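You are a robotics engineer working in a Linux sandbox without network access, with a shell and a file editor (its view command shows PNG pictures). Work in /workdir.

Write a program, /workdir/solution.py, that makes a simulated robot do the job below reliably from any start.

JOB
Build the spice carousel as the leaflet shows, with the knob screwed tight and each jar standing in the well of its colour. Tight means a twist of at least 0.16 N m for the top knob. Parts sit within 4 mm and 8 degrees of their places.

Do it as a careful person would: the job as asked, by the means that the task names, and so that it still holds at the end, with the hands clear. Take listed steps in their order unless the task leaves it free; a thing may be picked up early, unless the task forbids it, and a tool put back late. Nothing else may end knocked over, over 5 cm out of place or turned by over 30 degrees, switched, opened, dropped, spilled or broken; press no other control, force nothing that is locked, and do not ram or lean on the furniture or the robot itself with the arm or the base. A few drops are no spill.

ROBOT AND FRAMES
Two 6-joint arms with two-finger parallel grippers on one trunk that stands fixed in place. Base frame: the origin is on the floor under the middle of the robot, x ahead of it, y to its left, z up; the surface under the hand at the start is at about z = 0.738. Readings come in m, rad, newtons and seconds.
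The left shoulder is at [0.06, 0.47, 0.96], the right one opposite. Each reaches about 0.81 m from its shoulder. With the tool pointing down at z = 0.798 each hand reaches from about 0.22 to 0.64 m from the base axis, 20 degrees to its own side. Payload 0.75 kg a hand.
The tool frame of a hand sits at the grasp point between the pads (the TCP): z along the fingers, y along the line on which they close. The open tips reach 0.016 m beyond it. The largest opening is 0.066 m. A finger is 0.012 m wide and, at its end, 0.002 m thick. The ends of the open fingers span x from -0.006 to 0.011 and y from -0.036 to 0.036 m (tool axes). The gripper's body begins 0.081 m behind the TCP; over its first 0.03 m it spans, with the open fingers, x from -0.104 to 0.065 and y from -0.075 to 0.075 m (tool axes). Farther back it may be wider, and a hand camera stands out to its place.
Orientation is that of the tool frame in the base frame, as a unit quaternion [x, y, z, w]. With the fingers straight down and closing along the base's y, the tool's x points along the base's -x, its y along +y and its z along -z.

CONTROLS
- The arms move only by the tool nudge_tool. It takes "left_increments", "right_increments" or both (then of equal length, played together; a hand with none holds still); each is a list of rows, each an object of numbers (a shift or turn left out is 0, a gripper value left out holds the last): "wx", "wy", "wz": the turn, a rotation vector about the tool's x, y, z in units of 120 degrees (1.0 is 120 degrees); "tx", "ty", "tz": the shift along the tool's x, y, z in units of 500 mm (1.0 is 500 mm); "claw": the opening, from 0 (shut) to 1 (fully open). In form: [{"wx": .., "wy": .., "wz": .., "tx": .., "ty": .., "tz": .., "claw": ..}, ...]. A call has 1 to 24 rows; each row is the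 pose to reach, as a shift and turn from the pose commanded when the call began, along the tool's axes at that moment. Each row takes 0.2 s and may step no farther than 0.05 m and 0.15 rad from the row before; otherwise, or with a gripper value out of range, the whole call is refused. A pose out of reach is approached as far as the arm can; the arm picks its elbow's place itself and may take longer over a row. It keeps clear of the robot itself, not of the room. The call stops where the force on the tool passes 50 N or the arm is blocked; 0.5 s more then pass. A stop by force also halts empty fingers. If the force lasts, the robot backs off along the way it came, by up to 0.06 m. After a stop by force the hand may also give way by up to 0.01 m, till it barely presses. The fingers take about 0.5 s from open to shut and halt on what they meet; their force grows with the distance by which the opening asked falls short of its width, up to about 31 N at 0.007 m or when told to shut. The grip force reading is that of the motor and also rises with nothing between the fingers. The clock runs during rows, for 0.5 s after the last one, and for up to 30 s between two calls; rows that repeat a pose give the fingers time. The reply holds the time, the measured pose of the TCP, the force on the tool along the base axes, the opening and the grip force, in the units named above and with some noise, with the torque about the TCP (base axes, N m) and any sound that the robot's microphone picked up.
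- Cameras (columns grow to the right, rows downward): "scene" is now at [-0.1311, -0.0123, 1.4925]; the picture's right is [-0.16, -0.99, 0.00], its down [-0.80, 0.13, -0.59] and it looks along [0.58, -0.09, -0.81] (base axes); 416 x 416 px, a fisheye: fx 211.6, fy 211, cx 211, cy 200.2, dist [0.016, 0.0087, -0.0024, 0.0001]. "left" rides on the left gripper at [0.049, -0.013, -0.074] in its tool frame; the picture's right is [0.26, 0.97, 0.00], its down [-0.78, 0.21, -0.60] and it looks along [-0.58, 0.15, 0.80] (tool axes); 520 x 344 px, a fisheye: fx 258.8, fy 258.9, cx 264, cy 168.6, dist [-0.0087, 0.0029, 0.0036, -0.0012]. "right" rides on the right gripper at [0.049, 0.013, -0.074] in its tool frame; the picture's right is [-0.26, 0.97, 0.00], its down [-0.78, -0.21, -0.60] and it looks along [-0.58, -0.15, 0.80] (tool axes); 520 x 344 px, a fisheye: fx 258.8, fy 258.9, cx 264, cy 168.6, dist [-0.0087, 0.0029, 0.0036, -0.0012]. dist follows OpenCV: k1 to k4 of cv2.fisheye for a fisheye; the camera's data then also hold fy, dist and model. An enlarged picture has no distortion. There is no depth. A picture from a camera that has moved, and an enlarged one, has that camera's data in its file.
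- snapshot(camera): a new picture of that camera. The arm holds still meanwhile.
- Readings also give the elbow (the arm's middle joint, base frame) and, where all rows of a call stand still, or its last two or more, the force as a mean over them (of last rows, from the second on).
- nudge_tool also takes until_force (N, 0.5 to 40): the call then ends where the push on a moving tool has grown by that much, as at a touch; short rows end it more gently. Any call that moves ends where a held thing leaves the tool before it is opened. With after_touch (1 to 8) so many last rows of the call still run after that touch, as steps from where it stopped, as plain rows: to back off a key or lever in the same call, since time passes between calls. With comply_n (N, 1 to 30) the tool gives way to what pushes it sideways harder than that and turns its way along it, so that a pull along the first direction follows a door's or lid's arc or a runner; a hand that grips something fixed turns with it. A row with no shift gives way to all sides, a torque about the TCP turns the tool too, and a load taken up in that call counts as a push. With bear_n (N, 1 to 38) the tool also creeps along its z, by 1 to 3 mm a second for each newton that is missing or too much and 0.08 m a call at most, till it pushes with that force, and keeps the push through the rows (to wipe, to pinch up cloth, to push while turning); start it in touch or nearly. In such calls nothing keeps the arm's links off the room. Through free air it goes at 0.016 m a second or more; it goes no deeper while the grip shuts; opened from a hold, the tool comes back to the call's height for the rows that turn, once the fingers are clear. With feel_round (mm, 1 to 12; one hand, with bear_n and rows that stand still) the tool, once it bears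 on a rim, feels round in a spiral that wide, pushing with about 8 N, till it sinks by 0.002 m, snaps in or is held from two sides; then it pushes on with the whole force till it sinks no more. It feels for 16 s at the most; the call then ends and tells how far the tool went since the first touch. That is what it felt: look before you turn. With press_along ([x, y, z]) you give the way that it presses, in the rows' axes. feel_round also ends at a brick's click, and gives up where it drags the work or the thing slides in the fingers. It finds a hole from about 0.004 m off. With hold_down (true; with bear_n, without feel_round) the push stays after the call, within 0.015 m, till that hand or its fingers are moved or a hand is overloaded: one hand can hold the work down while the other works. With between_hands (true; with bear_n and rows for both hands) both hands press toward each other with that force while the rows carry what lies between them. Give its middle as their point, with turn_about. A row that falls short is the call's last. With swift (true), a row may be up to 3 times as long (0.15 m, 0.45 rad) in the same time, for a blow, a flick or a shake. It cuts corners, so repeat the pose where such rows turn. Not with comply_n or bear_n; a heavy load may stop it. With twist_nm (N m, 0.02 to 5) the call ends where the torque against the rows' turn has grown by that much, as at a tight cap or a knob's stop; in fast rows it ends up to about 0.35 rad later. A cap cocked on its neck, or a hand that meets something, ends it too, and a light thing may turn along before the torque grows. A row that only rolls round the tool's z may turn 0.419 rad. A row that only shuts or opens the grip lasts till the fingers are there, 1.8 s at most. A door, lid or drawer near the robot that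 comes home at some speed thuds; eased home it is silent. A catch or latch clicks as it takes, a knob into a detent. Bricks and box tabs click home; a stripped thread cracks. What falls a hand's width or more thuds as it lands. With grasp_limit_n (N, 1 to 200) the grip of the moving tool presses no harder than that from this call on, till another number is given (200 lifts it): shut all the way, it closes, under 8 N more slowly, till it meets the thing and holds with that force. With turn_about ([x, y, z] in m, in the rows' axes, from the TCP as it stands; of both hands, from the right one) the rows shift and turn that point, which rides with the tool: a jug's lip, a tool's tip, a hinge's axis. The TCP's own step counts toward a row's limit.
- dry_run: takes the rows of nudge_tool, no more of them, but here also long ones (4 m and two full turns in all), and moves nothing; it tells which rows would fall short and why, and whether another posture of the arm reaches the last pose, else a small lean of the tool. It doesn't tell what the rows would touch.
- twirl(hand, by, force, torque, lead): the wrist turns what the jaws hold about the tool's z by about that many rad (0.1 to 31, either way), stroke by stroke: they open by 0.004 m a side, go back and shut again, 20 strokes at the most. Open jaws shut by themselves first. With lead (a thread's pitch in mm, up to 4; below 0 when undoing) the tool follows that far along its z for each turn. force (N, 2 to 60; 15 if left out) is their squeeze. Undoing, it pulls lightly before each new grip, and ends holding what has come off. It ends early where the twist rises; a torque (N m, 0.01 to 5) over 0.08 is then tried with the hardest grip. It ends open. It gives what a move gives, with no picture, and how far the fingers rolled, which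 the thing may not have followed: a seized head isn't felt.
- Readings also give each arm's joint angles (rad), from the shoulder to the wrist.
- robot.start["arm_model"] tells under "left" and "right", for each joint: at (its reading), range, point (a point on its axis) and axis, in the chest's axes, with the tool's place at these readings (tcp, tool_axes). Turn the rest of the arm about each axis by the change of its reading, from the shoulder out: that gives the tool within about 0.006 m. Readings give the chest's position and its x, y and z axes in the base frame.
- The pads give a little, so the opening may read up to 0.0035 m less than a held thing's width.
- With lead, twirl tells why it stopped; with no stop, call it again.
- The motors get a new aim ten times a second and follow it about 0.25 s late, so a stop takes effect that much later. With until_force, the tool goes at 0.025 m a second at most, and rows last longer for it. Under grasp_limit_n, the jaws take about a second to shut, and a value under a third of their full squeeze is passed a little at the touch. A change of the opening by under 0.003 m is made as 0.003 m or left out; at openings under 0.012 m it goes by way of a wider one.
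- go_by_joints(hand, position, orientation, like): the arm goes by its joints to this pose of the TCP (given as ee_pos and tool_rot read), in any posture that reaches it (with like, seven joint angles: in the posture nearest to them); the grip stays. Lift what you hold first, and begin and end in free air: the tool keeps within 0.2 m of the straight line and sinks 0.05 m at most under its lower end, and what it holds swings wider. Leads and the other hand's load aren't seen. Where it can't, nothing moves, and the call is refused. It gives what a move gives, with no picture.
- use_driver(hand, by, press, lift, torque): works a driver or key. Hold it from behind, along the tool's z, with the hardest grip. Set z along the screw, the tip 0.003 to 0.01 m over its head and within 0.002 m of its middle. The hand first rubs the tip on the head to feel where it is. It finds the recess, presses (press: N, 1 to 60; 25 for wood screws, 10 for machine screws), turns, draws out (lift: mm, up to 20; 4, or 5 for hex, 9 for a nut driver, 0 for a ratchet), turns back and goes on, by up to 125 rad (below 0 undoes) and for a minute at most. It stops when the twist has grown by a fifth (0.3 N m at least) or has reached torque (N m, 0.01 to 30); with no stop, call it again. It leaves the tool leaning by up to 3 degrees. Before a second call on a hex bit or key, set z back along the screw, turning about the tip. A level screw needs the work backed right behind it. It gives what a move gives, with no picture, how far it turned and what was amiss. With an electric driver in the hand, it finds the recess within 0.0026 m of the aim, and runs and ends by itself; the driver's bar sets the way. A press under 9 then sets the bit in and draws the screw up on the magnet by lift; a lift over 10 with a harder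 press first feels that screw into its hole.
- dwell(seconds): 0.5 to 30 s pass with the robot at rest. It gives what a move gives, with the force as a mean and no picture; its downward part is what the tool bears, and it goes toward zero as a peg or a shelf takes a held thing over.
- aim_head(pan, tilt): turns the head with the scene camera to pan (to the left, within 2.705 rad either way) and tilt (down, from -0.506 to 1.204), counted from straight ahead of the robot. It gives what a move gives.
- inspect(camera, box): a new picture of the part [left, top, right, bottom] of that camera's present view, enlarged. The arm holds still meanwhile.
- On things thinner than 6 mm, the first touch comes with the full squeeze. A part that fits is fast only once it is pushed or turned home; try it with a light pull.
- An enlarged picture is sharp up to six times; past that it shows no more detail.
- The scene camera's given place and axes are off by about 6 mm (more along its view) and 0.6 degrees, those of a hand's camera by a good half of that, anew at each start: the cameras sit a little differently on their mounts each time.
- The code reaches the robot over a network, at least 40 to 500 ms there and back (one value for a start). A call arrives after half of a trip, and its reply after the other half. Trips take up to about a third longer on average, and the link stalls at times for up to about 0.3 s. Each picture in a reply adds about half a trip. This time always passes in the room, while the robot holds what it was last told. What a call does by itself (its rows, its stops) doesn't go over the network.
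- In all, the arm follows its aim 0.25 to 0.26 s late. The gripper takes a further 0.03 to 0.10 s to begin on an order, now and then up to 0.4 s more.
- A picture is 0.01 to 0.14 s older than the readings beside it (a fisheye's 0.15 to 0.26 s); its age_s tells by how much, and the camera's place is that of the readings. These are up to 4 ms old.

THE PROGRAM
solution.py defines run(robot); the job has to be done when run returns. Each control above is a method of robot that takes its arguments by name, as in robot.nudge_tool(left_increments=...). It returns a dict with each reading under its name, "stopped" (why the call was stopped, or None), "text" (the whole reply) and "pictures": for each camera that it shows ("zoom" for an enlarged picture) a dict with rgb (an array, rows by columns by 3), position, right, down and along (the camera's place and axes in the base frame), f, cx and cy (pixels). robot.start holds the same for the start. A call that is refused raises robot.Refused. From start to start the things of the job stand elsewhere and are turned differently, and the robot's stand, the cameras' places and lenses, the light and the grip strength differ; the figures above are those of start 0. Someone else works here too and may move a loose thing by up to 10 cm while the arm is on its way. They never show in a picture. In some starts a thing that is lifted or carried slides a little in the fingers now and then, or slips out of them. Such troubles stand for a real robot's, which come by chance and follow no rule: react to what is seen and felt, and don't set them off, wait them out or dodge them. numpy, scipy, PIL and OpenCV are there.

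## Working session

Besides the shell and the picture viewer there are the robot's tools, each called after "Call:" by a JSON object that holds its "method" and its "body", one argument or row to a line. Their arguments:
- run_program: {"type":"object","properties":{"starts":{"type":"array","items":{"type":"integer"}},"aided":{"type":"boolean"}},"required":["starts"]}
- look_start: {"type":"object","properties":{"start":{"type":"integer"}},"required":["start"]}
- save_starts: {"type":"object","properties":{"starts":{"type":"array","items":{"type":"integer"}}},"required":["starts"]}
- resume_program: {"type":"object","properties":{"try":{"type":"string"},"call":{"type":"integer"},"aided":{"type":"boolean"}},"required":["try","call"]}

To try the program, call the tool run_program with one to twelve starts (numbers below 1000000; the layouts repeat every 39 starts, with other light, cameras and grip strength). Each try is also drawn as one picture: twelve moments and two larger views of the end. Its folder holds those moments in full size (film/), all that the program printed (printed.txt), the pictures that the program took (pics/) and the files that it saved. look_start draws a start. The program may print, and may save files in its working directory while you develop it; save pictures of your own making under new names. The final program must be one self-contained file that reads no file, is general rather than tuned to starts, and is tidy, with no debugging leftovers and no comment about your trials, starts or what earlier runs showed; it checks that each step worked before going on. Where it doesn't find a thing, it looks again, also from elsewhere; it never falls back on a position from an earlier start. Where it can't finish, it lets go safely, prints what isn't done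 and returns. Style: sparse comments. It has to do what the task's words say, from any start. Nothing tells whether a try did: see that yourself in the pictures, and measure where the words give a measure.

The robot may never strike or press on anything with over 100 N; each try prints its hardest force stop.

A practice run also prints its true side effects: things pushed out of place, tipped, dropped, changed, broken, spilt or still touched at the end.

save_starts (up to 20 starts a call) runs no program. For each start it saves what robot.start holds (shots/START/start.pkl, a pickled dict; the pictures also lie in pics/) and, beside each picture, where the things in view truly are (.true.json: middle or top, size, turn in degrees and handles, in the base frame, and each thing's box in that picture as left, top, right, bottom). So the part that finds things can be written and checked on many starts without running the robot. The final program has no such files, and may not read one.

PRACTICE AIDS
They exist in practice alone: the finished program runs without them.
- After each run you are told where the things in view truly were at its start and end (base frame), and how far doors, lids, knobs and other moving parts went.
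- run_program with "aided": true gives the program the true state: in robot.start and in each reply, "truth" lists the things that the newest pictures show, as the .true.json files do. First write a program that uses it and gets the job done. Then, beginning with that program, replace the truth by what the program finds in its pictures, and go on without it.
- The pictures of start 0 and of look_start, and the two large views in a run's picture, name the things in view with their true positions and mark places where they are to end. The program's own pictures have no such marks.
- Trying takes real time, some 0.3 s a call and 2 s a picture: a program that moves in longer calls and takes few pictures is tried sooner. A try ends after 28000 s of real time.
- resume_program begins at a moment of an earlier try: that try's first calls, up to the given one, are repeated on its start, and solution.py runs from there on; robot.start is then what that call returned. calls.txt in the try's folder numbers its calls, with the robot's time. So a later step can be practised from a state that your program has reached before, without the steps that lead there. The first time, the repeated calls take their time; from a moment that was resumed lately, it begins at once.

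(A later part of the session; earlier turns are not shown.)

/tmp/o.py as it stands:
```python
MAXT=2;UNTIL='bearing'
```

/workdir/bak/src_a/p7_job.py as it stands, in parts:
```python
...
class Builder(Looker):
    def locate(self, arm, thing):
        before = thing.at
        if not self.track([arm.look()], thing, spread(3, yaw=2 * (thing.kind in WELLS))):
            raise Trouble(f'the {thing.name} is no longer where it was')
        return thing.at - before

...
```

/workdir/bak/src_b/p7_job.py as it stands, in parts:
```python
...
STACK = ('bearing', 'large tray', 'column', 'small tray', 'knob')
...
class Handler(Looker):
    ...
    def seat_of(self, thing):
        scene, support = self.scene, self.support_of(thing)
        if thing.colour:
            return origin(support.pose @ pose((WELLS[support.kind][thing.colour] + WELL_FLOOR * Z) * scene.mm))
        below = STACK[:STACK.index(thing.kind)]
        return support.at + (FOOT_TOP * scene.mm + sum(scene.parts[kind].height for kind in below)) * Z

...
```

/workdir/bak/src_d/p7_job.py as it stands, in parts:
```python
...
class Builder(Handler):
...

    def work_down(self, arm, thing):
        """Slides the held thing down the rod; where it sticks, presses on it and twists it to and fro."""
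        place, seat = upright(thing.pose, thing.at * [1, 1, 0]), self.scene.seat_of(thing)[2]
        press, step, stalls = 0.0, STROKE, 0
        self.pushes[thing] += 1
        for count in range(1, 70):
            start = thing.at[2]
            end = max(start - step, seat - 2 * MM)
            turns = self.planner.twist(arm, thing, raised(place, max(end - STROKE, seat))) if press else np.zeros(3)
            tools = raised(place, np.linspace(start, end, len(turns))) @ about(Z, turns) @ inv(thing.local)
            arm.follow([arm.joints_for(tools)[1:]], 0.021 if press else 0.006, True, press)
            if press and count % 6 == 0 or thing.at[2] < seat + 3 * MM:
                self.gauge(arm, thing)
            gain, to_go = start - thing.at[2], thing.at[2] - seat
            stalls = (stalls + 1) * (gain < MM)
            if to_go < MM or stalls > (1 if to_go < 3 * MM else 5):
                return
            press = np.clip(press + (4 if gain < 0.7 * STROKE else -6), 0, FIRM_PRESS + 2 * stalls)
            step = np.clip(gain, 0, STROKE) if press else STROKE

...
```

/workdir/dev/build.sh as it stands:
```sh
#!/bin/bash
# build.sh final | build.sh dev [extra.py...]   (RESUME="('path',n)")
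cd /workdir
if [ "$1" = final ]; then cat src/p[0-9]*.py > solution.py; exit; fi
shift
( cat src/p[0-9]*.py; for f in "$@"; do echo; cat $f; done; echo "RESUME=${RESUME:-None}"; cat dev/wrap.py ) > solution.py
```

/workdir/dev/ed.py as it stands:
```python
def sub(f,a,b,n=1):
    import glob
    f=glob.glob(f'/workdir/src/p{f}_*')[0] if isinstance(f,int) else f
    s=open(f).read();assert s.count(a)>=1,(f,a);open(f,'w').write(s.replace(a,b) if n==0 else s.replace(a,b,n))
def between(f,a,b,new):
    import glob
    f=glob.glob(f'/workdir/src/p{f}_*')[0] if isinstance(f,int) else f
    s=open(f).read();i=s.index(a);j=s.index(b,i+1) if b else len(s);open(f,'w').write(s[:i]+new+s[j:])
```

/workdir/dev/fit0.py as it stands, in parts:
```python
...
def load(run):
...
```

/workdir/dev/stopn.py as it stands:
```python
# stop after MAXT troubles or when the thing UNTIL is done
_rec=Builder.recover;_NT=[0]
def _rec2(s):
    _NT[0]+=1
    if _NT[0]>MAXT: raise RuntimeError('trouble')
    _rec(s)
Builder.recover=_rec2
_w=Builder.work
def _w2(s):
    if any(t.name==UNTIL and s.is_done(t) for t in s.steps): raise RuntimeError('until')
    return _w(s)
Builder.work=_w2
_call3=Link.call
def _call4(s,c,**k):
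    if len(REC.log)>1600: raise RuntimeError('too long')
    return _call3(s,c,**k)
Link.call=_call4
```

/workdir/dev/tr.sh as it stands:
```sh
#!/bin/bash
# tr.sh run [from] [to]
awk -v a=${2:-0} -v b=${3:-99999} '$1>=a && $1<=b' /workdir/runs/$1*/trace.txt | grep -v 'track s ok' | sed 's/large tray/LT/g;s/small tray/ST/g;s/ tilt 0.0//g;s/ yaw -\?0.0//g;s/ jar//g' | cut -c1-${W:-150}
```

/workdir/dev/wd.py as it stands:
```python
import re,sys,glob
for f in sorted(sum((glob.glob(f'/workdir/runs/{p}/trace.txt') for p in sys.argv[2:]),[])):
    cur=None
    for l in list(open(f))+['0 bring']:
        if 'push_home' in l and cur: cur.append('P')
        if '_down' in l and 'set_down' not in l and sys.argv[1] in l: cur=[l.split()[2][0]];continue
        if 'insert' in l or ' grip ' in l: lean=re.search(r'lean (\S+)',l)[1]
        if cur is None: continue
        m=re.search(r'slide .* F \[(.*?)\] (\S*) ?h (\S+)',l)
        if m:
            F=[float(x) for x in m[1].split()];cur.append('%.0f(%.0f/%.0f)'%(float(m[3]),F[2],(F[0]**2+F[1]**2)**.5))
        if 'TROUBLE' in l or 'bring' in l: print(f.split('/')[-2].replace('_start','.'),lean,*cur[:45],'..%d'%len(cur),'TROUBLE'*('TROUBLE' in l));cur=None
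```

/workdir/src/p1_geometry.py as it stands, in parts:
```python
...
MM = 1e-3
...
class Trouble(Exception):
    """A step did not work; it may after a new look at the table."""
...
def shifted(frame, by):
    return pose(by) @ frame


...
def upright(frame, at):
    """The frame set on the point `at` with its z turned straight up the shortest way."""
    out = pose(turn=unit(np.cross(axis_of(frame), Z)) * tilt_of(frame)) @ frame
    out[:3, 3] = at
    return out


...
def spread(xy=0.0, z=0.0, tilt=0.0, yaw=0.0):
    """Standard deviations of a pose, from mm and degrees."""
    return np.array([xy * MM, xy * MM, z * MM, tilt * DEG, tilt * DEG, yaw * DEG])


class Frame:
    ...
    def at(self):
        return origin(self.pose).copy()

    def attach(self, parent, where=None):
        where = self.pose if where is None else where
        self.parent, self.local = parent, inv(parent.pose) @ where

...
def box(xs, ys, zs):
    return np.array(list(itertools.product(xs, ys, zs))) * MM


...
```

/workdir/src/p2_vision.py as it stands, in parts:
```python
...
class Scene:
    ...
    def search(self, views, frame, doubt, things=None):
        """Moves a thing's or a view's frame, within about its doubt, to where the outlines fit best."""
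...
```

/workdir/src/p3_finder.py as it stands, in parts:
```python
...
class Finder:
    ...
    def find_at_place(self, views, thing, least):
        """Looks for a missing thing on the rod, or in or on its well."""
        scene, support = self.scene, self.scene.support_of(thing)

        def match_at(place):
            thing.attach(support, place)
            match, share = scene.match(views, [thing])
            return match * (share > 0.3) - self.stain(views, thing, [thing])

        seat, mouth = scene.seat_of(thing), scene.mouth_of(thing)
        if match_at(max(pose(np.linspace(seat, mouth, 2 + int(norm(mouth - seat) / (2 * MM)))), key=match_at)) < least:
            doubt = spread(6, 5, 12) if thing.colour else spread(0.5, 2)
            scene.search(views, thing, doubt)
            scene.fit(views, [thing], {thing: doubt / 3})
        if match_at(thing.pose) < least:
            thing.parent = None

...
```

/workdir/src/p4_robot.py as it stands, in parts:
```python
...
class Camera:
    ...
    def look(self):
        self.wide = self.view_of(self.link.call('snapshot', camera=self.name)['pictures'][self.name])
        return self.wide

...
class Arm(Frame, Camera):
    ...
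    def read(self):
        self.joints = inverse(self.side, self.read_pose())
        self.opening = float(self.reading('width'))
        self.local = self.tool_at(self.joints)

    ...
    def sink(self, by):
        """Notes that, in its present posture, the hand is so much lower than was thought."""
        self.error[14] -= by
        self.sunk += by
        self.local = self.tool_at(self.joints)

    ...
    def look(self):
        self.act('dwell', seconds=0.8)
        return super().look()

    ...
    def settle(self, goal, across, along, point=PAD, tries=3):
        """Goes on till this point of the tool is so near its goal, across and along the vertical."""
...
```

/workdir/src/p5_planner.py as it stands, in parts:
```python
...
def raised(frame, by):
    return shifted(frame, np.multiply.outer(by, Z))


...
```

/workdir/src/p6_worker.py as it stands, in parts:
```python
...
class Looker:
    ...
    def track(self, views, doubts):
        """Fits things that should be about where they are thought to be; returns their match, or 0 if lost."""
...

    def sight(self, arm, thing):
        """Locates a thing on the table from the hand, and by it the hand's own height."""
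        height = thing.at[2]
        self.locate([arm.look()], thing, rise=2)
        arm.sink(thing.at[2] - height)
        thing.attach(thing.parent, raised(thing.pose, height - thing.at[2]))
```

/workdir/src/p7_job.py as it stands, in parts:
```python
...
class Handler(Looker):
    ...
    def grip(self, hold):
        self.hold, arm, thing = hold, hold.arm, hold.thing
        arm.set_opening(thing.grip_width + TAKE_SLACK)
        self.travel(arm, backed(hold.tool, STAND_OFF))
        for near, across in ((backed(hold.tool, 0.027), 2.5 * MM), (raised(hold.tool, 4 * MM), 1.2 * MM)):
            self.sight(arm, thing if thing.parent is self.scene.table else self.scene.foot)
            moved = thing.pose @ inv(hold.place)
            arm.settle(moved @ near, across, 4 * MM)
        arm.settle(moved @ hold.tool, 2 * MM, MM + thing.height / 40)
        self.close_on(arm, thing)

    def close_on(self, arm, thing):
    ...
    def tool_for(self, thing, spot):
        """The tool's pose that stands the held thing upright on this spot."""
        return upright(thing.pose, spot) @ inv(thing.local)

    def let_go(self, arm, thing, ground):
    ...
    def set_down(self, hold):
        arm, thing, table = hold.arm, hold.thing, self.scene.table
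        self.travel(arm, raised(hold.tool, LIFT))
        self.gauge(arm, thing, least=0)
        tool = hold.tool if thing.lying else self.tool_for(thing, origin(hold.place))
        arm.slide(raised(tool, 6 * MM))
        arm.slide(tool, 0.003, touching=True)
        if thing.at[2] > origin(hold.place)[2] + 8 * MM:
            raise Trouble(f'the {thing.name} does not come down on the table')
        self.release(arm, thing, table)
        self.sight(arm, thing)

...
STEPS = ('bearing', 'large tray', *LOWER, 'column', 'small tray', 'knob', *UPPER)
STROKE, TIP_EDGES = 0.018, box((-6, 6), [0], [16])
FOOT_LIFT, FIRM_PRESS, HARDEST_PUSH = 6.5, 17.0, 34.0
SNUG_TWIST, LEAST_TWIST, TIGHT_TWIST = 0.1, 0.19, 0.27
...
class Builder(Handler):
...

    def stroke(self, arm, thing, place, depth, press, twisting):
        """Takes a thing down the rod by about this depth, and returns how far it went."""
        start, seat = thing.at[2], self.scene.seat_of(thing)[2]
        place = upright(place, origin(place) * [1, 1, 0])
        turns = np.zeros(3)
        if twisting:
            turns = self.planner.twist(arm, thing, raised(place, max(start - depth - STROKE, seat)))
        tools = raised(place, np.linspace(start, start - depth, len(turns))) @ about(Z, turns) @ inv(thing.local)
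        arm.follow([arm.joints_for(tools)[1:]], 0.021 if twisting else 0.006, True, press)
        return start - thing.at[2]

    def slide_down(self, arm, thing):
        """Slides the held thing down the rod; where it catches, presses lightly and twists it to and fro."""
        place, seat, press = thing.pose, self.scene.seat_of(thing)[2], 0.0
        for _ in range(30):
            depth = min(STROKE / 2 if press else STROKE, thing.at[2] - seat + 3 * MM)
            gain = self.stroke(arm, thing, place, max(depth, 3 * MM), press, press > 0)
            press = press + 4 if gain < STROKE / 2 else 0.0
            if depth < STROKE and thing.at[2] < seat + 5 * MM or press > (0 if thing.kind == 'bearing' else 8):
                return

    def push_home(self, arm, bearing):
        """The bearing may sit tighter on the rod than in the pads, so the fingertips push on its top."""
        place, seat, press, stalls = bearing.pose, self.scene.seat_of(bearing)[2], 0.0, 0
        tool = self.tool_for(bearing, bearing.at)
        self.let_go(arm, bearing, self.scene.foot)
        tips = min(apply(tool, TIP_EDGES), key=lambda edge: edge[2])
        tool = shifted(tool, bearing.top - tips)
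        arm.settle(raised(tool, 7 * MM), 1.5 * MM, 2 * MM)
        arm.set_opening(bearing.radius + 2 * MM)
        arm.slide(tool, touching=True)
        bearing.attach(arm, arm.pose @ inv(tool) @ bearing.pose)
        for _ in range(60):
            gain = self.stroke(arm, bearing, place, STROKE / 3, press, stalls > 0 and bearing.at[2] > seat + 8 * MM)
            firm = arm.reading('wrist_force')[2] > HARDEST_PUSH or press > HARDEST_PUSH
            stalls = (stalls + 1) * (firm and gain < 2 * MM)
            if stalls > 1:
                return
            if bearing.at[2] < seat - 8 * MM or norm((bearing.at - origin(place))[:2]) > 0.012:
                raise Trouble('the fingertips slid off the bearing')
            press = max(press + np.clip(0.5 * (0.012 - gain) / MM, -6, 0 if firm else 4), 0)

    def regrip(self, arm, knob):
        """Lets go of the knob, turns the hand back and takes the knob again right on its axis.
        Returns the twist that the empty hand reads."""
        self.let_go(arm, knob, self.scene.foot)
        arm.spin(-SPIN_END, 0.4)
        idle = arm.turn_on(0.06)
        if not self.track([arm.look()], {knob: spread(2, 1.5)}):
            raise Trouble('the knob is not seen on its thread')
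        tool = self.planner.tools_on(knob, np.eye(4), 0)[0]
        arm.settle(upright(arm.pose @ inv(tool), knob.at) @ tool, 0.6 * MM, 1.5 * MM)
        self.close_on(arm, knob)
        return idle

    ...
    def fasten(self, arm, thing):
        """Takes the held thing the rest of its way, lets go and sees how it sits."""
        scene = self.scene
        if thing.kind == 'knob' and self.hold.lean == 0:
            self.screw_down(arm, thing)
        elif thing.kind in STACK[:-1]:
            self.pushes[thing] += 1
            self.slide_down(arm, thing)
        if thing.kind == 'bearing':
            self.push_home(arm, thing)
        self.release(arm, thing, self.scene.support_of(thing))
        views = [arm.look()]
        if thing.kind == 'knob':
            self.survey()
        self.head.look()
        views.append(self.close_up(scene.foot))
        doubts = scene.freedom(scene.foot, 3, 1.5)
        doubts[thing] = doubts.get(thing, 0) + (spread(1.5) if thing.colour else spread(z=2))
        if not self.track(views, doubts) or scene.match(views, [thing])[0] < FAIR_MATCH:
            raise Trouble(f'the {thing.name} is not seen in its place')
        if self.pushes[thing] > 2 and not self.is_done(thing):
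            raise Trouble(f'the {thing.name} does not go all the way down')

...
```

Call:
{"method": "run_program", "body": {
  "starts": [19,20,15],
  "aided": true
}}

```text
start 19: the program ran to its end; ended at 901 s after 543 calls; force stops 0; side effects: none; picture: runs/041_start19/film.png
truly, at the start (base frame, m): carousel foot middle [0.456, -0.091, 0.852], turned -97.0 degrees; thrust bearing middle [0.318, -0.05, 0.745], turned 45.0 degrees; wooden column middle [0.517, 0.008, 0.772], turned -116.0 degrees; paprika jar middle [0.406, 0.147, 0.775], turned 122.0 degrees; turmeric jar middle [0.301, -0.272, 0.775], turned 147.0 degrees; oregano jar middle [0.461, 0.415, 0.775], turned -79.0 degrees; cumin jar middle [0.234, -0.363, 0.775], turned -171.0 degrees; ginger jar middle [0.3, 0.037, 0.775], turned 111.0 degrees; large carousel tray middle [0.595, 0.287, 0.757], turned 89.0 degrees; cayenne jar middle [0.585, -0.101, 0.775], turned -43.0 degrees; sumac jar middle [0.564, 0.081, 0.775], turned -79.0 degrees; cloves jar middle [0.459, -0.219, 0.775], turned 61.0 degrees; nutmeg jar middle [0.447, 0.062, 0.775], turned 12.0 degrees; small carousel tray middle [0.476, -0.441, 0.78], turned -33.0 degrees; top knob middle [0.373, -0.206, 0.75], turned -120.0 degrees
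truly, at the end (base frame, m): carousel foot middle [0.326, -0.035, 0.852], turned -91.0 degrees; thrust bearing middle [0.326, -0.035, 0.951], turned 63.0 degrees; wooden column middle [0.517, 0.008, 0.772], turned -116.0 degrees; paprika jar middle [0.406, 0.147, 0.775], turned 122.0 degrees; turmeric jar middle [0.301, -0.272, 0.775], turned 147.0 degrees; oregano jar middle [0.461, 0.415, 0.775], turned -79.0 degrees; cumin jar middle [0.234, -0.363, 0.775], turned -171.0 degrees; ginger jar middle [0.277, -0.166, 0.775], turned 101.0 degrees; large carousel tray middle [0.595, 0.287, 0.757], turned 89.0 degrees; cayenne jar middle [0.585, -0.101, 0.775], turned -43.0 degrees; sumac jar middle [0.564, 0.081, 0.775], turned -79.0 degrees; cloves jar middle [0.459, -0.219, 0.775], turned 61.0 degrees; nutmeg jar middle [0.447, 0.062, 0.775], turned 12.0 degrees; small carousel tray middle [0.476, -0.441, 0.78], turned -33.0 degrees; top knob middle [0.373, -0.206, 0.75], turned -120.0 degrees
Looking again, since the fingertips slid off the bearing.
Looking again, since a part that is due cannot be seen.
Looking again, since a part that is due cannot be seen.
[('build', 1942), ('_rec2', 2049)] RuntimeError('trouble')
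calls 543 cpu 111

start 20: the program ran to its end; ended at 408 s after 261 calls; force stops 2, the hardest at 53 N; side effects: carousel bearing is still touched; picture: runs/041_start20/film.png
truly, at the start (base frame, m): carousel foot middle [0.504, -0.07, 0.837], turned -97.0 degrees; thrust bearing middle [0.494, 0.252, 0.739], turned 33.0 degrees; wooden column middle [0.617, -0.28, 0.764], turned 138.0 degrees; paprika jar middle [0.455, 0.143, 0.767], turned -14.0 degrees; turmeric jar middle [0.293, -0.402, 0.767], turned -80.0 degrees; oregano jar middle [0.356, 0.14, 0.767], turned 169.0 degrees; cumin jar middle [0.306, -0.279, 0.767], turned 137.0 degrees; ginger jar middle [0.358, -0.437, 0.767], turned 10.0 degrees; large carousel tray middle [0.644, 0.179, 0.751], turned 80.0 degrees; cayenne jar middle [0.512, -0.248, 0.767], turned -124.0 degrees; sumac jar middle [0.318, -0.032, 0.767], turned 151.0 degrees; cloves jar middle [0.607, -0.215, 0.767], turned -130.0 degrees; nutmeg jar middle [0.499, 0.351, 0.767], turned -95.0 degrees; small carousel tray middle [0.498, -0.452, 0.771], turned 168.0 degrees; top knob middle [0.394, -0.256, 0.744], turned -131.0 degrees; leaflet middle [0.774, -0.23, 0.867], turned -92.0 degrees
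truly, at the end (base frame, m): carousel foot middle [0.361, 0.012, 0.839], turned -95.0 degrees; thrust bearing middle [0.363, 0.011, 0.928], turned -165.0 degrees; wooden column middle [0.617, -0.28, 0.764], turned 138.0 degrees; paprika jar middle [0.455, 0.143, 0.767], turned -14.0 degrees; turmeric jar middle [0.293, -0.402, 0.767], turned -80.0 degrees; oregano jar middle [0.356, 0.14, 0.767], turned 169.0 degrees; cumin jar middle [0.306, -0.279, 0.767], turned 137.0 degrees; ginger jar middle [0.358, -0.437, 0.767], turned 10.0 degrees; large carousel tray middle [0.644, 0.179, 0.751], turned 80.0 degrees; cayenne jar middle [0.512, -0.248, 0.767], turned -124.0 degrees; sumac jar middle [0.38, -0.163, 0.767], turned 130.0 degrees; cloves jar middle [0.607, -0.215, 0.767], turned -130.0 degrees; small carousel tray middle [0.498, -0.452, 0.771], turned 168.0 degrees; top knob middle [0.394, -0.256, 0.744], turned -131.0 degrees
Looking again, since the bearing is not where it was thought to be.
Looking again, since the left arm stopped: stopped in row 18 (left hand): the force on the tool passed its limit at 53 N (the readings are from after the stop); the commanded pose is now the measured one.
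Looking again, since the left arm stopped: stopped in row 9 (left hand): the force on the tool passed its limit at 50 N (the readings are from after the stop); the commanded pose is now the measured one.
[('build', 1942), ('_rec2', 2049)] RuntimeError('trouble')
calls 261 cpu 45

start 15: the program ran to its end; ended at 435 s after 276 calls; force stops 0; side effects: none; picture: runs/041_start15/film.png
truly, at the start (base frame, m): carousel foot middle [0.476, -0.049, 0.848], turned -87.0 degrees; thrust bearing middle [0.518, 0.087, 0.741], turned -107.0 degrees; wooden column middle [0.614, -0.027, 0.768], turned 45.0 degrees; paprika jar middle [0.283, 0.382, 0.771], turned -24.0 degrees; turmeric jar middle [0.361, -0.326, 0.771], turned -91.0 degrees; oregano jar middle [0.431, 0.299, 0.771], turned 132.0 degrees; cumin jar middle [0.566, -0.203, 0.771], turned 130.0 degrees; ginger jar middle [0.405, -0.17, 0.771], turned 156.0 degrees; large carousel tray middle [0.658, 0.27, 0.753], turned -9.0 degrees; cayenne jar middle [0.316, -0.165, 0.771], turned 92.0 degrees; sumac jar middle [0.337, 0.028, 0.771], turned 25.0 degrees; cloves jar middle [0.424, 0.184, 0.771], turned -23.0 degrees; nutmeg jar middle [0.294, 0.237, 0.771], turned -20.0 degrees; small carousel tray middle [0.518, -0.439, 0.776], turned -171.0 degrees; top knob middle [0.339, -0.1, 0.746], turned -116.0 degrees
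truly, at the end (base frame, m): carousel foot middle [0.348, -0.03, 0.848], turned -88.0 degrees; thrust bearing middle [0.348, -0.031, 0.761], turned -102.0 degrees; wooden column middle [0.614, -0.027, 0.768], turned 45.0 degrees; paprika jar middle [0.283, 0.382, 0.771], turned -24.0 degrees; turmeric jar middle [0.361, -0.326, 0.771], turned -91.0 degrees; oregano jar middle [0.431, 0.299, 0.771], turned 132.0 degrees; cumin jar middle [0.566, -0.203, 0.771], turned 130.0 degrees; ginger jar middle [0.405, -0.17, 0.771], turned 156.0 degrees; large carousel tray middle [0.658, 0.27, 0.753], turned -9.0 degrees; cayenne jar middle [0.316, -0.165, 0.771], turned 92.0 degrees; sumac jar middle [0.419, 0.087, 0.771], turned 36.0 degrees; cloves jar middle [0.424, 0.184, 0.771], turned -23.0 degrees; nutmeg jar middle [0.294, 0.237, 0.771], turned -20.0 degrees; small carousel tray middle [0.518, -0.439, 0.776], turned -171.0 degrees; top knob middle [0.468, -0.26, 0.746], turned -136.0 degrees; leaflet middle [0.785, -0.067, 0.868], turned -85.0 degrees
[('build', 1944), ('_w2', 2054)] RuntimeError('until')
calls 276 cpu 43
```

```bash
cd /workdir && python3 dev/wd.py bearing '041*'; W=130 dev/tr.sh 041_start19 | awk '/slide_down/{f=1} f' | head -40
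```

```text
041.15 49 l 206(7/2) 198(9/2) P 200(7/2) 194(8/3) 182(9/3) 169(8/3) 155(7/3) 145(8/2) 133(10/2) 122(9/3) 111(8/4) 98(10/5) 85(9/2) 73(9/6) 61(8/2) 49(9/1) 37(9/8) 24(8/5) 23(16/6) 23(20/6) 22(28/6) 22(32/11) 22(37/7) 22(36/10) ..26 
041.19 49 r 209(12/2) P 210(7/1) 210(13/1) 209(19/2) 208(21/4) 208(29/5) 208(32/3) 208(40/5) 203(32/13) ..11 TROUBLE
041.20 49 l 192(13/4) P 194(6/1) 194(13/5) 192(17/2) 192(23/4) 189(28/8) 189(33/5) 188(41/13) 185(32/10) 185(47/4) ..12 TROUBLE
260  slide_down right bearing
261   slide [-0.4 -1.2 -11.3] F [0.2 -2.4 12.5] h 208.8 |T [-0.5 2.4 2.7] 1
261  push_home right bearing
264   settle 1 [-1. 0.8 -0.3]
266   slide [-0.7 -1.3 -1.6] F [2. 1.3 5.5]
267   slide [-0.6 -2.4 -5.7] F [-0.6 -0.3 6.7] h 210.2 |T [0.1 5.1 4.1] 3
268   slide [-0.5 -2.1 -5.6] F [0.7 1. 13.] 4.0 h 209.8 |T [-0.1 4.8 3.7] 5
269   slide [-1.1 -1.5 -5.] F [1.5 -1.1 18.8] 8.0 h 208.8 |T [0.5 5.2 3.7] 13
270   slide [-1.1 -1.1 -5.7] F [4. 1.8 21.4] 12.0 h 208.5 |T [0.5 4.8 3.4] 15
271   slide [-1.2 -1.1 -5.8] F [4.6 2.7 28.7] 16.0 h 208.3 |T [0.6 4.8 3.2] 15
272   slide [-1.1 -0.6 -5.4] F [3. 1.3 32.2] 20.0 h 207.7 |T [0.4 4.3 3.6] 15
273   slide [-1.2 -0.6 -5.8] F [5.2 1.3 40.] 24.0 h 207.5 |T [0.5 4.4 3.4] 14
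274   slide [-10.2 8.5 -1.3] F [-6.3 -11.2 32.3] 24.0 h 202.9 |T [10.2 -5. -1.2] 14
274   TROUBLE the fingertips slid off the bearing
274 recover
277  slide [-0.1 0.9 -0.8] F [0.7 1.9 -4.3]
277  survey
288   review foo 0.76/2.3 lar 0.72/3.1 col 0.96/4.0 sma 0.75/2.1 kno 0.79/1.7 red 0.94/2.0 yel 0.90/2.0 gre 0.94/2.0 blu 0.95/1.0 
288   MISSING bearing
410 recover
410  survey
421   review foo 0.76/2.3 lar 0.72/3.1 col 0.95/4.0 sma 0.74/2.1 kno 0.79/1.7 red 0.95/2.0 yel 0.90/2.0 gre 0.95/2.0 blu 0.96/1.0 
421   MISSING bearing
```

```bash
cd /workdir && cat > /tmp/t2.py <<'E'
import re,sys,glob
for f in sorted(sum((glob.glob(f'/workdir/runs/{p}/trace.txt') for p in sys.argv[1:]),[])):
    cur=None
    for l in list(open(f))+['0 bring']:
        if 'shut' in l: sh=l.split()[2:]
        if '_down' in l and 'set_' not in l and 'bearing' in l: cur=[l.split()[0],l.split()[2][0],*sh];continue
        if cur is None: continue
        m=re.search(r'slide .* F \[(.*?)\] (\S*) ?h (\S+) \|T \[(.*)\] (\d+)',l)
        if m:
            F=[float(x) for x in m[1].split()];cur.append('p%.0f F%.0f h%.0f [%s]%s;'%(float(m[2] or 0),F[2],float(m[3]),' '.join('%.0f'%float(x) for x in m[4].split()),m[5]))
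        if 'TROUBLE' in l or 'bring' in l: print(f.split('/')[-2].replace('_start','.'),*cur[:16]);cur=None
E
python3 /tmp/t2.py 040_start1[689] 040_start20; cat dev/pics.py; python3 - <<'E'
import pickle
st,log=pickle.load(open('/workdir/runs/040_start19/log.pkl','rb'))
print([(i+1,k['camera']) for i,(n,k,r) in enumerate(log) if n=='snapshot' and 240<i<420 and k['camera']!='scene'])
print(log[262][2]['text'])
E
```

```text
040.16 274 l 0.0367 25.3 p0 F15 h189 [-2 0 2]2; p4 F4 h185 [-1 1 2]0; p8 F6 h181 [-2 1 2]1; p12 F11 h174 [-2 0 1]5; p16 F13 h163 [-2 0 -3]6;
040.16 313 r 0.0381 26.0 p0 F16 h162 [-6 4 -3]4; p4 F7 h159 [-6 4 -4]3; p8 F7 h148 [-9 8 -14]6; p12 F8 h120 [-19 18 -40]0; p6 F19 h111 [-23 29 -49]2; p10 F19 h105 [-25 31 -52]6;
040.18 285 l 0.0365 32.9 p0 F12 h186 [0 -2 -0]1; p4 F4 h183 [0 -1 0]0; p8 F8 h178 [0 -2 -0]2; p12 F10 h170 [1 -2 -2]6;
040.18 318 r 0.0371 33.3 p0 F19 h170 [-0 -1 -2]4; p4 F4 h167 [0 -1 -2]5; p8 F11 h164 [-0 -1 -2]5; p12 F16 h157 [-1 -1 -2]5;
040.18 352 r 0.0376 32.9 p0 F18 h156 [-3 5 -2]5; p4 F5 h153 [-5 6 -5]5; p8 F7 h140 [-7 11 -15]5; p12 F9 h112 [-14 22 -42]0; p6 F18 h103 [-15 30 -49]3; p10 F22 h99 [-15 30 -51]1;
040.19 257 r 0.042 23.9 p0 F11 h208 [-0 2 2]1; p4 F11 h204 [-1 2 2]0; p8 F11 h201 [-1 3 2]0; p12 F16 h195 [-0 2 1]1; p16 F20 h186 [0 3 1]1; p17 F-1 h143 [6 -4 -40]5;
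040.19 293 l 0.0423 23.8 p0 F16 h182 [-0 3 1]5; p4 F2 h180 [-0 2 0]6; p8 F5 h176 [-0 3 0]6; p12 F10 h169 [-0 3 -0]3;
040.19 332 r 0.0426 23.7 p0 F15 h164 [0 3 -2]2; p4 F6 h161 [1 2 -5]2; p8 F10 h157 [1 2 -4]3; p12 F15 h151 [0 2 -5]7;
040.19 415 r 0.0423 24.2 p0 F15 h153 [0 3 -3]3; p4 F7 h150 [-0 4 -4]2; p8 F9 h143 [0 3 -9]3;
040.20 228 l 0.0388 29.3 p0 F13 h191 [-3 0 0]1; p4 F1 h188 [-4 0 1]1; p8 F5 h184 [-3 -0 1]0; p12 F8 h178 [-3 -0 0]1; p16 F14 h169 [-3 0 0]3; p17 F15 h158 [-3 -0 -2]7; p17 F13 h149 [-3 1 0]5; p17 F16 h138 [-3 1 -2]7; p17 F16 h128 [-3 1 -3]6; p17 F16 h117 [-3 1 -4]7; p17 F15 h107 [-2 1 -6]7;
040.20 276 r 0.0392 29.0 p0 F21 h106 [-5 3 -0]3; p4 F7 h104 [-5 2 -0]3; p8 F12 h100 [-5 2 0]3; p12 F17 h94 [-5 2 -1]3; p16 F23 h86 [-5 2 -1]3; p17 F24 h74 [-5 1 -4]2; p17 F23 h70 [-4 0 2]1; p17 F12 h45 [-4 -1 -16]6;
040.20 319 r 0.0388 28.9 p0 F23 h59 [-4 2 -1]1; p4 F10 h57 [-5 2 -2]1; p8 F12 h55 [-5 3 -2]1; p12 F20 h52 [-5 2 -2]1; p16 F23 h47 [-5 2 -2]1; p17 F26 h41 [-5 2 -3]1; p17 F26 h39 [-4 1 -0]1; p17 F27 h34 [-4 1 1]1; p17 F25 h29 [-4 1 1]1; p17 F26 h23 [-4 1 0]1; p17 F33 h22 [-5 1 0]0; p17 F29 h22 [-5 0 0]0;
# pics.py run call... : the first picture at or after each call
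import pickle,sys,glob,numpy as np,cv2
ims=[]
for a in sys.argv[1:]:
    if '_' in a: s,l=pickle.load(open(glob.glob(f'/workdir/runs/{a}/log.pkl')[0],'rb'));continue
    i=next(i for i in range(int(a)-1,len(l)) if l[i][0] in('snapshot','inspect'));im=list(l[i][2]['pictures'].values())[0]['rgb'][...,::-1]
    if im.shape[1]==416 and l[i][0]=='snapshot': im=im[70:290,70:346]
    im=cv2.resize(im,None,fx=560/im.shape[1],fy=560/im.shape[1],interpolation=cv2.INTER_CUBIC);cv2.putText(im,str(i+1),(5,20),0,.6,(0,255,255),2);ims.append(im)
n=min(3,len(ims));h=max(i.shape[0] for i in ims);ims=[np.pad(i,((0,h-i.shape[0]),(0,0),(0,0))) for i in ims];ims+=[ims[0]*0]*(-len(ims)%n)
cv2.imwrite('/tmp/m.png',np.vstack([np.hstack(ims[k:k+n]) for k in range(0,len(ims),n)]))
[(246, 'right'), (251, 'right'), (265, 'right'), (287, 'left'), (290, 'left'), (323, 'right'), (327, 'right'), (361, 'left'), (364, 'left'), (385, 'left'), (388, 'left'), (409, 'right'), (412, 'right')]
clock: 451.8
left_ee_pos: [0.3095, 0.4703, 1.1111]
left_tool_rot: [0.002, 1.0, 0.0, 0.002]
left_wrist_force: [0.2, -0.5, -4.0]
left_torque: [0.09, -0.25, 0.04]
left_width: 0.0543
left_gripper_force: 0.0
left_joint angles: [0.0, -0.351, 0.0, 1.759, -0.002, 1.73, -0.005]
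left_elbow: [0.013, 0.47, 1.262]
right_ee_pos: [0.3393, -0.0588, 0.9029]
right_tool_rot: [0.822, -0.398, -0.378, -0.152]
right_wrist_force: [-3.6, -5.9, -0.7]
right_torque: [0.13, -0.18, -0.26]
right_width: 0.0098
right_gripper_force: 24.1
right_joint angles: [0.672, 0.597, 0.0, 1.45, 0.876, 1.304, -1.909]
right_elbow: [0.2308, -0.3341, 1.1741]
right joints allow a turn about the tool's z of: [4.887, -1.047]
chest position: [0.0003, -0.0001, 0.96]
chest axes: [[1.0, 0.0, -0.0001], [0.0, 1.0, 0.0], [0.0001, 0.0, 1.0]]
head pan, tilt: [-0.002, 0.901]
```

```bash
cd /workdir && cat > /tmp/e.py <<'E'
exec(open('/workdir/dev/ed.py').read())
between(7,"    def push_home(self","    def regrip(",'''    def work_down(self, arm, bearing):
        """The bearing may sit tighter on the rod than in the pads. So it is twisted down under
        a light push and gripped anew now and then, lower down while the foot leaves room."""
        scene, place = self.scene, upright(bearing.pose, bearing.at)
        tool, seat = self.tool_for(bearing, np.zeros(3)), scene.seat_of(bearing)[2]
        press, gain, height = 6.0, 3 * MM, np.inf
        for _ in range(25):
            self.let_go(arm, bearing, scene.foot)
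            self.sight_on_rod(arm, bearing)
            if bearing.at[2] < seat + MM or bearing.at[2] > height - MM:
                return
            height = bearing.at[2]
            lower, floor = (4 * MM, seat + 0.014) if height > seat + 0.02 else (0.0, seat - 2 * MM)
            arm.settle(shifted(tool, bearing.at - lower * Z), MM, 1.5 * MM)
            self.close_on(arm, bearing)
            place = upright(place, bearing.at)
            for _ in range(5):
                gain = self.stroke(arm, bearing, place, np.clip(min(gain, bearing.at[2] - floor), MM, STROKE), press)
                press = np.clip(press + 2 * (gain < 4 * MM) - 2 * (gain > 0.01), 2, 12)
                if bearing.at[2] < floor:
                    break
        raise Trouble('the bearing does not go down the rod')

''')
sub(7,"def stroke(self, arm, thing, place, depth, press, twisting):","def stroke(self, arm, thing, place, depth, press):")
sub(7,'''"""Takes a thing down the rod by about this depth, and returns how far it went."""''','''"""Takes a thing down the rod by about this depth, twisting it to and fro if pressed; returns how far it went."""''')
sub(7,"if twisting:","if press:")
sub(7,"0.021 if twisting else","0.021 if press else")
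sub(7,"press, press > 0)","press)")
sub(7,'''"""Slides the held thing down the rod; where it catches, presses lightly and twists it to and fro."""''','''"""Slides the held thing down the rod, pressing lightly where it catches."""''')
sub(7,"press > (0 if thing.kind == 'bearing' else 8)","press > 8")
sub(7,'''        elif thing.kind in STACK[:-1]:
            self.pushes[thing] += 1
            self.slide_down(arm, thing)
        if thing.kind == 'bearing':
            self.push_home(arm, thing)
''','''        elif thing.kind == 'bearing':
            self.stroke(arm, thing, thing.pose, 6 * MM, 4.0)
            self.work_down(arm, thing)
        elif thing.kind in STACK[:-1]:
            self.slide_down(arm, thing)
        self.pushes[thing] += 1
''')
sub(7,"STROKE, TIP_EDGES = 0.018, box((-6, 6), [0], [16])\nFOOT_LIFT, FIRM_PRESS, HARDEST_PUSH = 6.5, 17.0, 34.0","STROKE, FOOT_LIFT, FIRM_PRESS = 0.018, 6.5, 17.0")
between(6,"    def sight(self",None,'''    def sight(self, arm, thing):
        """Locates a thing from the hand; one on the table also tells the hand's own height."""
        scene, height = self.scene, thing.at[2]
        if thing.parent is scene.table:
            self.locate([arm.look()], thing, rise=2)
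            arm.sink(thing.at[2] - height)
            thing.attach(scene.table, raised(thing.pose, height - thing.at[2]))
        elif not self.track([arm.look()], {thing: spread(2, 1.5, 0 if thing.kind == 'knob' else 3)}):
            raise Trouble(f'the {thing.name} is not seen on the carousel')


''')
sub(7,"self.sight_on_rod(arm, bearing)","self.sight(arm, bearing)\n            bearing.attach(scene.foot, upright(place, bearing.middle - bearing.height / 2 * Z))")
sub(7,"self.sight(arm, thing if thing.parent is self.scene.table else self.scene.foot)","self.sight(arm, thing)")
sub(7,'''        if not self.track([arm.look()], {knob: spread(2, 1.5)}):
            raise Trouble('the knob is not seen on its thread')
''','''        self.sight(arm, knob)
''')
sub(3,"else spread(0.5, 2)","else spread(1, 2, 6)")
sub('/workdir/dev/trace.py','push_home','work_down')
E
python3 /tmp/e.py; grep -n "def work_down" -A26 src/p7_job.py | head -5
```

```text
227:    def work_down(self, arm, bearing):
228-        """The bearing may sit tighter on the rod than in the pads. So it is twisted down under
229-        a light push and gripped anew now and then, lower down while the foot leaves room."""
230-        scene, place = self.scene, upright(bearing.pose, bearing.at)
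231-        tool, seat = self.tool_for(bearing, np.zeros(3)), scene.seat_of(bearing)[2]
```

```bash
cd /workdir && cat > /tmp/e.py <<'E'
exec(open('/workdir/dev/ed.py').read())
between(7,"        scene, place = self.scene, upright(bearing.pose","    def regrip(",'''        foot, place, seat = self.scene.foot, bearing.pose, self.scene.seat_of(bearing)[2]
        tool, press, gain, height, floor = self.tool_for(bearing, np.zeros(3)), 4.0, 5 * MM, np.inf, seat - 2 * MM
        for _ in range(25):
            for _ in range(5):
                gain = self.stroke(arm, bearing, place, np.clip(min(gain, bearing.at[2] - floor), MM, STROKE), press)
                press = np.clip(press + 2 * (gain < 4 * MM) - 2 * (gain > 0.01), 2, 12)
                if bearing.at[2] < floor:
                    break
            self.let_go(arm, bearing, foot)
            self.sight(arm, bearing)
            place = upright(place, bearing.middle - bearing.height / 2 * Z)
            bearing.attach(foot, place)
            if not seat + MM < bearing.at[2] < height - MM:
                return
            height = bearing.at[2]
            lower, floor = (4 * MM, seat + 0.014) if height > seat + 0.02 else (0.0, seat - 2 * MM)
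            arm.settle(shifted(tool, bearing.at - lower * Z), MM, 1.5 * MM)
            self.close_on(arm, bearing)
        raise Trouble('the bearing does not go down the rod')

''')
sub(7,"            self.stroke(arm, thing, thing.pose, 6 * MM, 4.0)\n","")
E
python3 /tmp/e.py; dev/build.sh dev dev/trace.py /tmp/o.py dev/stopn.py; python3 -c "
exec(open('/workdir/solution.py').read())"; cat > dev/wd.py <<'E'
import re,sys,glob
for f in sorted(sum((glob.glob(f'/workdir/runs/{p}/trace.txt') for p in sys.argv[2:]),[])):
    cur=None
    for l in list(open(f))+['0 bring']:
        if '_down' in l and 'set_down' not in l and sys.argv[1] in l: cur=[l.split()[2][0]];continue
        if cur is None: continue
        m=re.search(r'slide .* F \[(.*?)\] (\S*) ?h (\S+)(?: \|T \[(.*)\] (\d+))?',l)
        if m: cur.append('%.0f/%.0f/%s'%(float(m[3]),float(m[2] or 0),m[5]))
        m=re.search(r'track [lr]\S* (\S+) m (\S+).*?(\[.*?\]).* h (\S+)(.*)',l)
        if m: cur.append('{%s %s h%s%s}'%m.groups()[1:])
        if 'TROUBLE' in l or 'bring' in l: print(f.split('/')[-2].replace('_start','.'),*cur[:70],'TROUBLE'*('TROUBLE' in l));cur=None
E
```

```text
(no output)
```

Call:
{"method": "run_program", "body": {
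  "starts": [19,20,18],
  "aided": true
}}

```text
start 19: the program ran to its end; ended at 732 s after 374 calls; force stops 0; side effects: none; picture: runs/042_start19/film.png
truly, at the start (base frame, m): carousel foot middle [0.456, -0.091, 0.852], turned -97.0 degrees; thrust bearing middle [0.318, -0.05, 0.745], turned 45.0 degrees; wooden column middle [0.517, 0.008, 0.772], turned -116.0 degrees; paprika jar middle [0.406, 0.147, 0.775], turned 122.0 degrees; turmeric jar middle [0.301, -0.272, 0.775], turned 147.0 degrees; oregano jar middle [0.461, 0.415, 0.775], turned -79.0 degrees; cumin jar middle [0.234, -0.363, 0.775], turned -171.0 degrees; ginger jar middle [0.3, 0.037, 0.775], turned 111.0 degrees; large carousel tray middle [0.595, 0.287, 0.757], turned 89.0 degrees; cayenne jar middle [0.585, -0.101, 0.775], turned -43.0 degrees; sumac jar middle [0.564, 0.081, 0.775], turned -79.0 degrees; cloves jar middle [0.459, -0.219, 0.775], turned 61.0 degrees; nutmeg jar middle [0.447, 0.062, 0.775], turned 12.0 degrees; small carousel tray middle [0.476, -0.441, 0.78], turned -33.0 degrees; top knob middle [0.373, -0.206, 0.75], turned -120.0 degrees
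truly, at the end (base frame, m): carousel foot middle [0.32, -0.036, 0.852], turned -90.0 degrees; thrust bearing middle [0.321, -0.036, 0.766], turned 67.0 degrees; wooden column middle [0.517, 0.008, 0.772], turned -116.0 degrees; paprika jar middle [0.406, 0.147, 0.775], turned 122.0 degrees; turmeric jar middle [0.301, -0.272, 0.775], turned 147.0 degrees; oregano jar middle [0.461, 0.415, 0.775], turned -79.0 degrees; cumin jar middle [0.234, -0.363, 0.775], turned -171.0 degrees; ginger jar middle [0.278, -0.166, 0.775], turned 101.0 degrees; large carousel tray middle [0.595, 0.287, 0.757], turned 89.0 degrees; cayenne jar middle [0.585, -0.101, 0.775], turned -43.0 degrees; sumac jar middle [0.564, 0.081, 0.775], turned -79.0 degrees; cloves jar middle [0.459, -0.219, 0.775], turned 61.0 degrees; nutmeg jar middle [0.447, 0.062, 0.775], turned 12.0 degrees; small carousel tray middle [0.476, -0.441, 0.78], turned -33.0 degrees; top knob middle [0.373, -0.206, 0.75], turned -120.0 degrees; leaflet middle [0.795, -0.055, 0.872], turned -98.0 degrees
[('build', 1947), ('_w2', 2057)] RuntimeError('until')
calls 374 cpu 46

start 20: the program ran to its end; ended at 646 s after 339 calls; force stops 0; side effects: none; picture: runs/042_start20/film.png
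truly, at the start (base frame, m): carousel foot middle [0.504, -0.07, 0.837], turned -97.0 degrees; thrust bearing middle [0.494, 0.252, 0.739], turned 33.0 degrees; wooden column middle [0.617, -0.28, 0.764], turned 138.0 degrees; paprika jar middle [0.455, 0.143, 0.767], turned -14.0 degrees; turmeric jar middle [0.293, -0.402, 0.767], turned -80.0 degrees; oregano jar middle [0.356, 0.14, 0.767], turned 169.0 degrees; cumin jar middle [0.306, -0.279, 0.767], turned 137.0 degrees; ginger jar middle [0.358, -0.437, 0.767], turned 10.0 degrees; large carousel tray middle [0.644, 0.179, 0.751], turned 80.0 degrees; cayenne jar middle [0.512, -0.248, 0.767], turned -124.0 degrees; sumac jar middle [0.318, -0.032, 0.767], turned 151.0 degrees; cloves jar middle [0.607, -0.215, 0.767], turned -130.0 degrees; nutmeg jar middle [0.499, 0.351, 0.767], turned -95.0 degrees; small carousel tray middle [0.498, -0.452, 0.771], turned 168.0 degrees; top knob middle [0.394, -0.256, 0.744], turned -131.0 degrees; leaflet middle [0.774, -0.23, 0.867], turned -92.0 degrees
truly, at the end (base frame, m): carousel foot middle [0.36, -0.02, 0.837], turned -79.0 degrees; thrust bearing middle [0.36, -0.019, 0.758], turned -90.0 degrees; wooden column middle [0.617, -0.28, 0.764], turned 138.0 degrees; paprika jar middle [0.455, 0.143, 0.767], turned -14.0 degrees; turmeric jar middle [0.293, -0.402, 0.767], turned -80.0 degrees; oregano jar middle [0.356, 0.14, 0.767], turned 169.0 degrees; cumin jar middle [0.306, -0.279, 0.767], turned 137.0 degrees; ginger jar middle [0.358, -0.437, 0.767], turned 10.0 degrees; large carousel tray middle [0.644, 0.179, 0.751], turned 80.0 degrees; cayenne jar middle [0.512, -0.248, 0.767], turned -124.0 degrees; sumac jar middle [0.378, -0.163, 0.767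], turned 134.0 degrees; cloves jar middle [0.607, -0.215, 0.767], turned -130.0 degrees; nutmeg jar middle [0.499, 0.351, 0.767], turned -95.0 degrees; small carousel tray middle [0.498, -0.452, 0.771], turned 168.0 degrees; top knob middle [0.394, -0.256, 0.744], turned -131.0 degrees
[('build', 1947), ('_w2', 2057)] RuntimeError('until')
calls 339 cpu 41

start 18: the program ran to its end; ended at 824 s after 437 calls; force stops 0; side effects: none; picture: runs/042_start18/film.png
truly, at the start (base frame, m): carousel foot middle [0.47, 0.137, 0.85], turned -106.0 degrees; thrust bearing middle [0.444, 0.431, 0.754], turned -166.0 degrees; wooden column middle [0.48, 0.032, 0.778], turned 3.0 degrees; paprika jar middle [0.605, 0.267, 0.781], turned 77.0 degrees; turmeric jar middle [0.309, 0.142, 0.781], turned 125.0 degrees; oregano jar middle [0.46, 0.278, 0.781], turned 108.0 degrees; cumin jar middle [0.311, -0.029, 0.781], turned 61.0 degrees; ginger jar middle [0.655, 0.103, 0.781], turned 139.0 degrees; large carousel tray middle [0.57, 0.565, 0.765], turned 1.0 degrees; cayenne jar middle [0.435, -0.226, 0.781], turned -93.0 degrees; sumac jar middle [0.52, 0.35, 0.781], turned -82.0 degrees; cloves jar middle [0.348, 0.524, 0.781], turned -36.0 degrees; nutmeg jar middle [0.541, 0.264, 0.781], turned 171.0 degrees; small carousel tray middle [0.59, -0.253, 0.786], turned 109.0 degrees; top knob middle [0.456, -0.069, 0.759], turned 66.0 degrees
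truly, at the end (base frame, m): carousel foot middle [0.355, -0.023, 0.85], turned -99.0 degrees; thrust bearing middle [0.355, -0.022, 0.773], turned -170.0 degrees; wooden column middle [0.48, 0.032, 0.778], turned 3.0 degrees; paprika jar middle [0.605, 0.267, 0.781], turned 77.0 degrees; turmeric jar middle [0.338, 0.317, 0.781], turned 144.0 degrees; oregano jar middle [0.46, 0.278, 0.781], turned 108.0 degrees; cumin jar middle [0.566, -0.091, 0.781], turned 11.0 degrees; ginger jar middle [0.655, 0.103, 0.781], turned 139.0 degrees; large carousel tray middle [0.57, 0.565, 0.765], turned 1.0 degrees; cayenne jar middle [0.435, -0.226, 0.781], turned -93.0 degrees; sumac jar middle [0.52, 0.35, 0.781], turned -82.0 degrees; cloves jar middle [0.348, 0.524, 0.781], turned -36.0 degrees; nutmeg jar middle [0.541, 0.264, 0.781], turned 171.0 degrees; small carousel tray middle [0.59, -0.253, 0.786], turned 109.0 degrees; top knob middle [0.456, -0.069, 0.759], turned 66.0 degrees
Looking again, since the foot is not where it was thought to be.
[('build', 1947), ('_w2', 2057)] RuntimeError('until')
calls 437 cpu 106
```

```bash
cd /workdir && python3 dev/wd.py bearing '042*'
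```

```text
042.18 l 185/4/1 182/4/2 179/6/2 175/8/2 171/8/2 {0.76 [0.3 0.1 0.5] h171.2 |T [0.2 -2.5 -0.8] 2} 167/8/2 163/8/2 159/8/2 155/8/2 150/10/2 {0.80 [0.4 -1. -0.1] h149.5 |T [-0. -2.4 -1.5] 2} 144/10/2 139/10/2 133/10/2 128/10/2 123/10/3 {0.82 [0.3 -0.7 0.2] h122.8 |T [0.3 -2.3 -1.1] 3} 117/10/3 112/10/3 107/10/3 102/10/3 96/10/3 {0.82 [-0.1 -1.3 0.3] h96.7 |T [0.1 -1.8 -1.2] 3} 91/10/3 86/10/3 81/10/3 76/10/3 70/10/3 {0.82 [0.6 -0.5 -0.] h70.4 |T [0.5 -2.2 -1.5] 3} 65/10/3 60/10/3 55/10/3 49/10/3 45/10/3 {0.86 [0.6 -0.9 -0.2] h44.4 |T [0.5 -2.2 -1.5] 3} 39/10/3 34/10/3 30/10/3 {0.84 [0.5 -0.3 0.2] h30.3 |T [0.5 -1.7 -1.6] 3} 25/10/3 20/10/3 19/10/2 19/12/2 19/12/2 {0.73 [1.2 -0.9 0.5] h19.7 |T [-0.2 -1.3 -1.2] 2} 18/12/0 18/12/0 18/12/0 18/12/0 18/12/0 {0.69 [0.5 -1.3 0.3] h18.9 |T [0.3 -2.7 -1.] 0} {0.90 [-0.3 -0.2 0.3] h18.3 |T [0. -2.9 -1.6] 0} 
042.19 r 209/4/1 205/4/1 202/6/1 198/8/1 194/10/1 {0.84 [-0.7 0.3 -0.4] h193.4 |T [-0.9 3.1 2.3] 1} 188/10/3 184/10/3 178/10/3 174/10/4 169/10/4 {0.77 [-0.6 0.2 0.3] h169.0 |T [-0.6 2.9 1.9] 4} 164/10/5 159/10/5 154/10/6 149/10/7 145/10/7 {0.88 [-0.6 -0. -0.] h144.9 |T [-0.9 2.7 1.8] 7} 140/10/7 135/10/7 131/10/7 126/10/7 121/10/7 {0.85 [-0.1 -0.2 0.8] h121.8 |T [-0.8 3. 2.7] 7} 117/10/7 112/10/7 108/10/7 103/10/7 98/10/7 {0.84 [-0.9 0.9 1.] h98.9 |T [-0.7 3.1 2.7] 7} 94/10/7 90/10/7 85/10/7 80/10/7 75/10/7 {0.86 [-0.8 0.3 0.2] h75.7 |T [-1.1 3.6 2.5] 7} 71/10/7 66/10/7 61/10/7 56/10/7 52/10/7 {0.87 [-0.7 0.8 0.8] h52.1 |T [-1.2 3.5 1.9] 7} 47/10/7 42/10/7 39/10/7 35/12/7 32/12/6 {0.88 [0.1 0.1 0.9] h32.7 |T [-0.5 3.4 2.6] 6} 27/12/7 21/12/3 21/12/2 21/12/1 21/12/1 {0.75 [-0.8 0.3 1.2] h22.1 |T [-1.1 3.6 2.] 1} 22/12/1 22/12/1 22/12/1 22/12/1 22/12/1 {0.77 [-0.5 0.8 0.1] h21.9 |T [-1.3 3.5 2.8] 1} {0.84 [-0.1 0.4 0.4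] h21.1 |T [-1.4 3.9 2.] 1} 
042.20 l 186/4/1 183/4/2 181/6/1 177/8/1 173/10/1 {0.86 [-0.3 -0.1 3.] h176.7 |T [-3.7 0.3 0.5] 1} 167/10/1 162/10/2 156/10/1 152/10/1 147/10/1 {0.81 [-0.1 -0.4 5.1] h151.7 |T [-4.1 -0.8 0.5] 1} 147/10/2 142/10/2 138/10/2 133/10/2 128/10/2 {0.78 [0.5 -0. 0.1] h128.1 |T [-3.9 0.2 0.9] 2} 123/10/2 119/10/2 114/10/2 109/10/2 105/10/2 {0.84 [0. -1. 0.1] h104.8 |T [-3.5 -0.2 0.7] 2} 100/10/3 96/10/2 91/10/3 86/10/2 81/10/3 {0.77 [0.2 -0.2 0.1] h81.7 |T [-3.7 -0. 0.5] 3} 77/10/3 73/10/3 68/10/3 64/10/3 60/10/3 {0.80 [0.1 -0.5 0.1] h60.0 |T [-2.9 0.2 0.8] 3} 56/10/3 52/10/3 47/10/3 43/10/3 39/12/3 {0.83 [-1. -0.3 -1.4] h38.7 |T [-2.9 -0.2 0.6] 3} 34/12/2 29/12/1 24/12/2 20/12/1 20/12/1 {0.70 [0.7 -1.3 0.8] h21.3 |T [-3.9 0.6 1.2] 1} 19/12/0 19/12/0 19/12/0 19/12/1 19/12/0 {0.80 [-1.6 -0.3 -1.3] h19.2 |T [-3.7 -1.6 1.] 1} {0.86 [0.5 0.9 -0.4] h19.0 |T [-3.2 -0.8 0.8] 1} 
```

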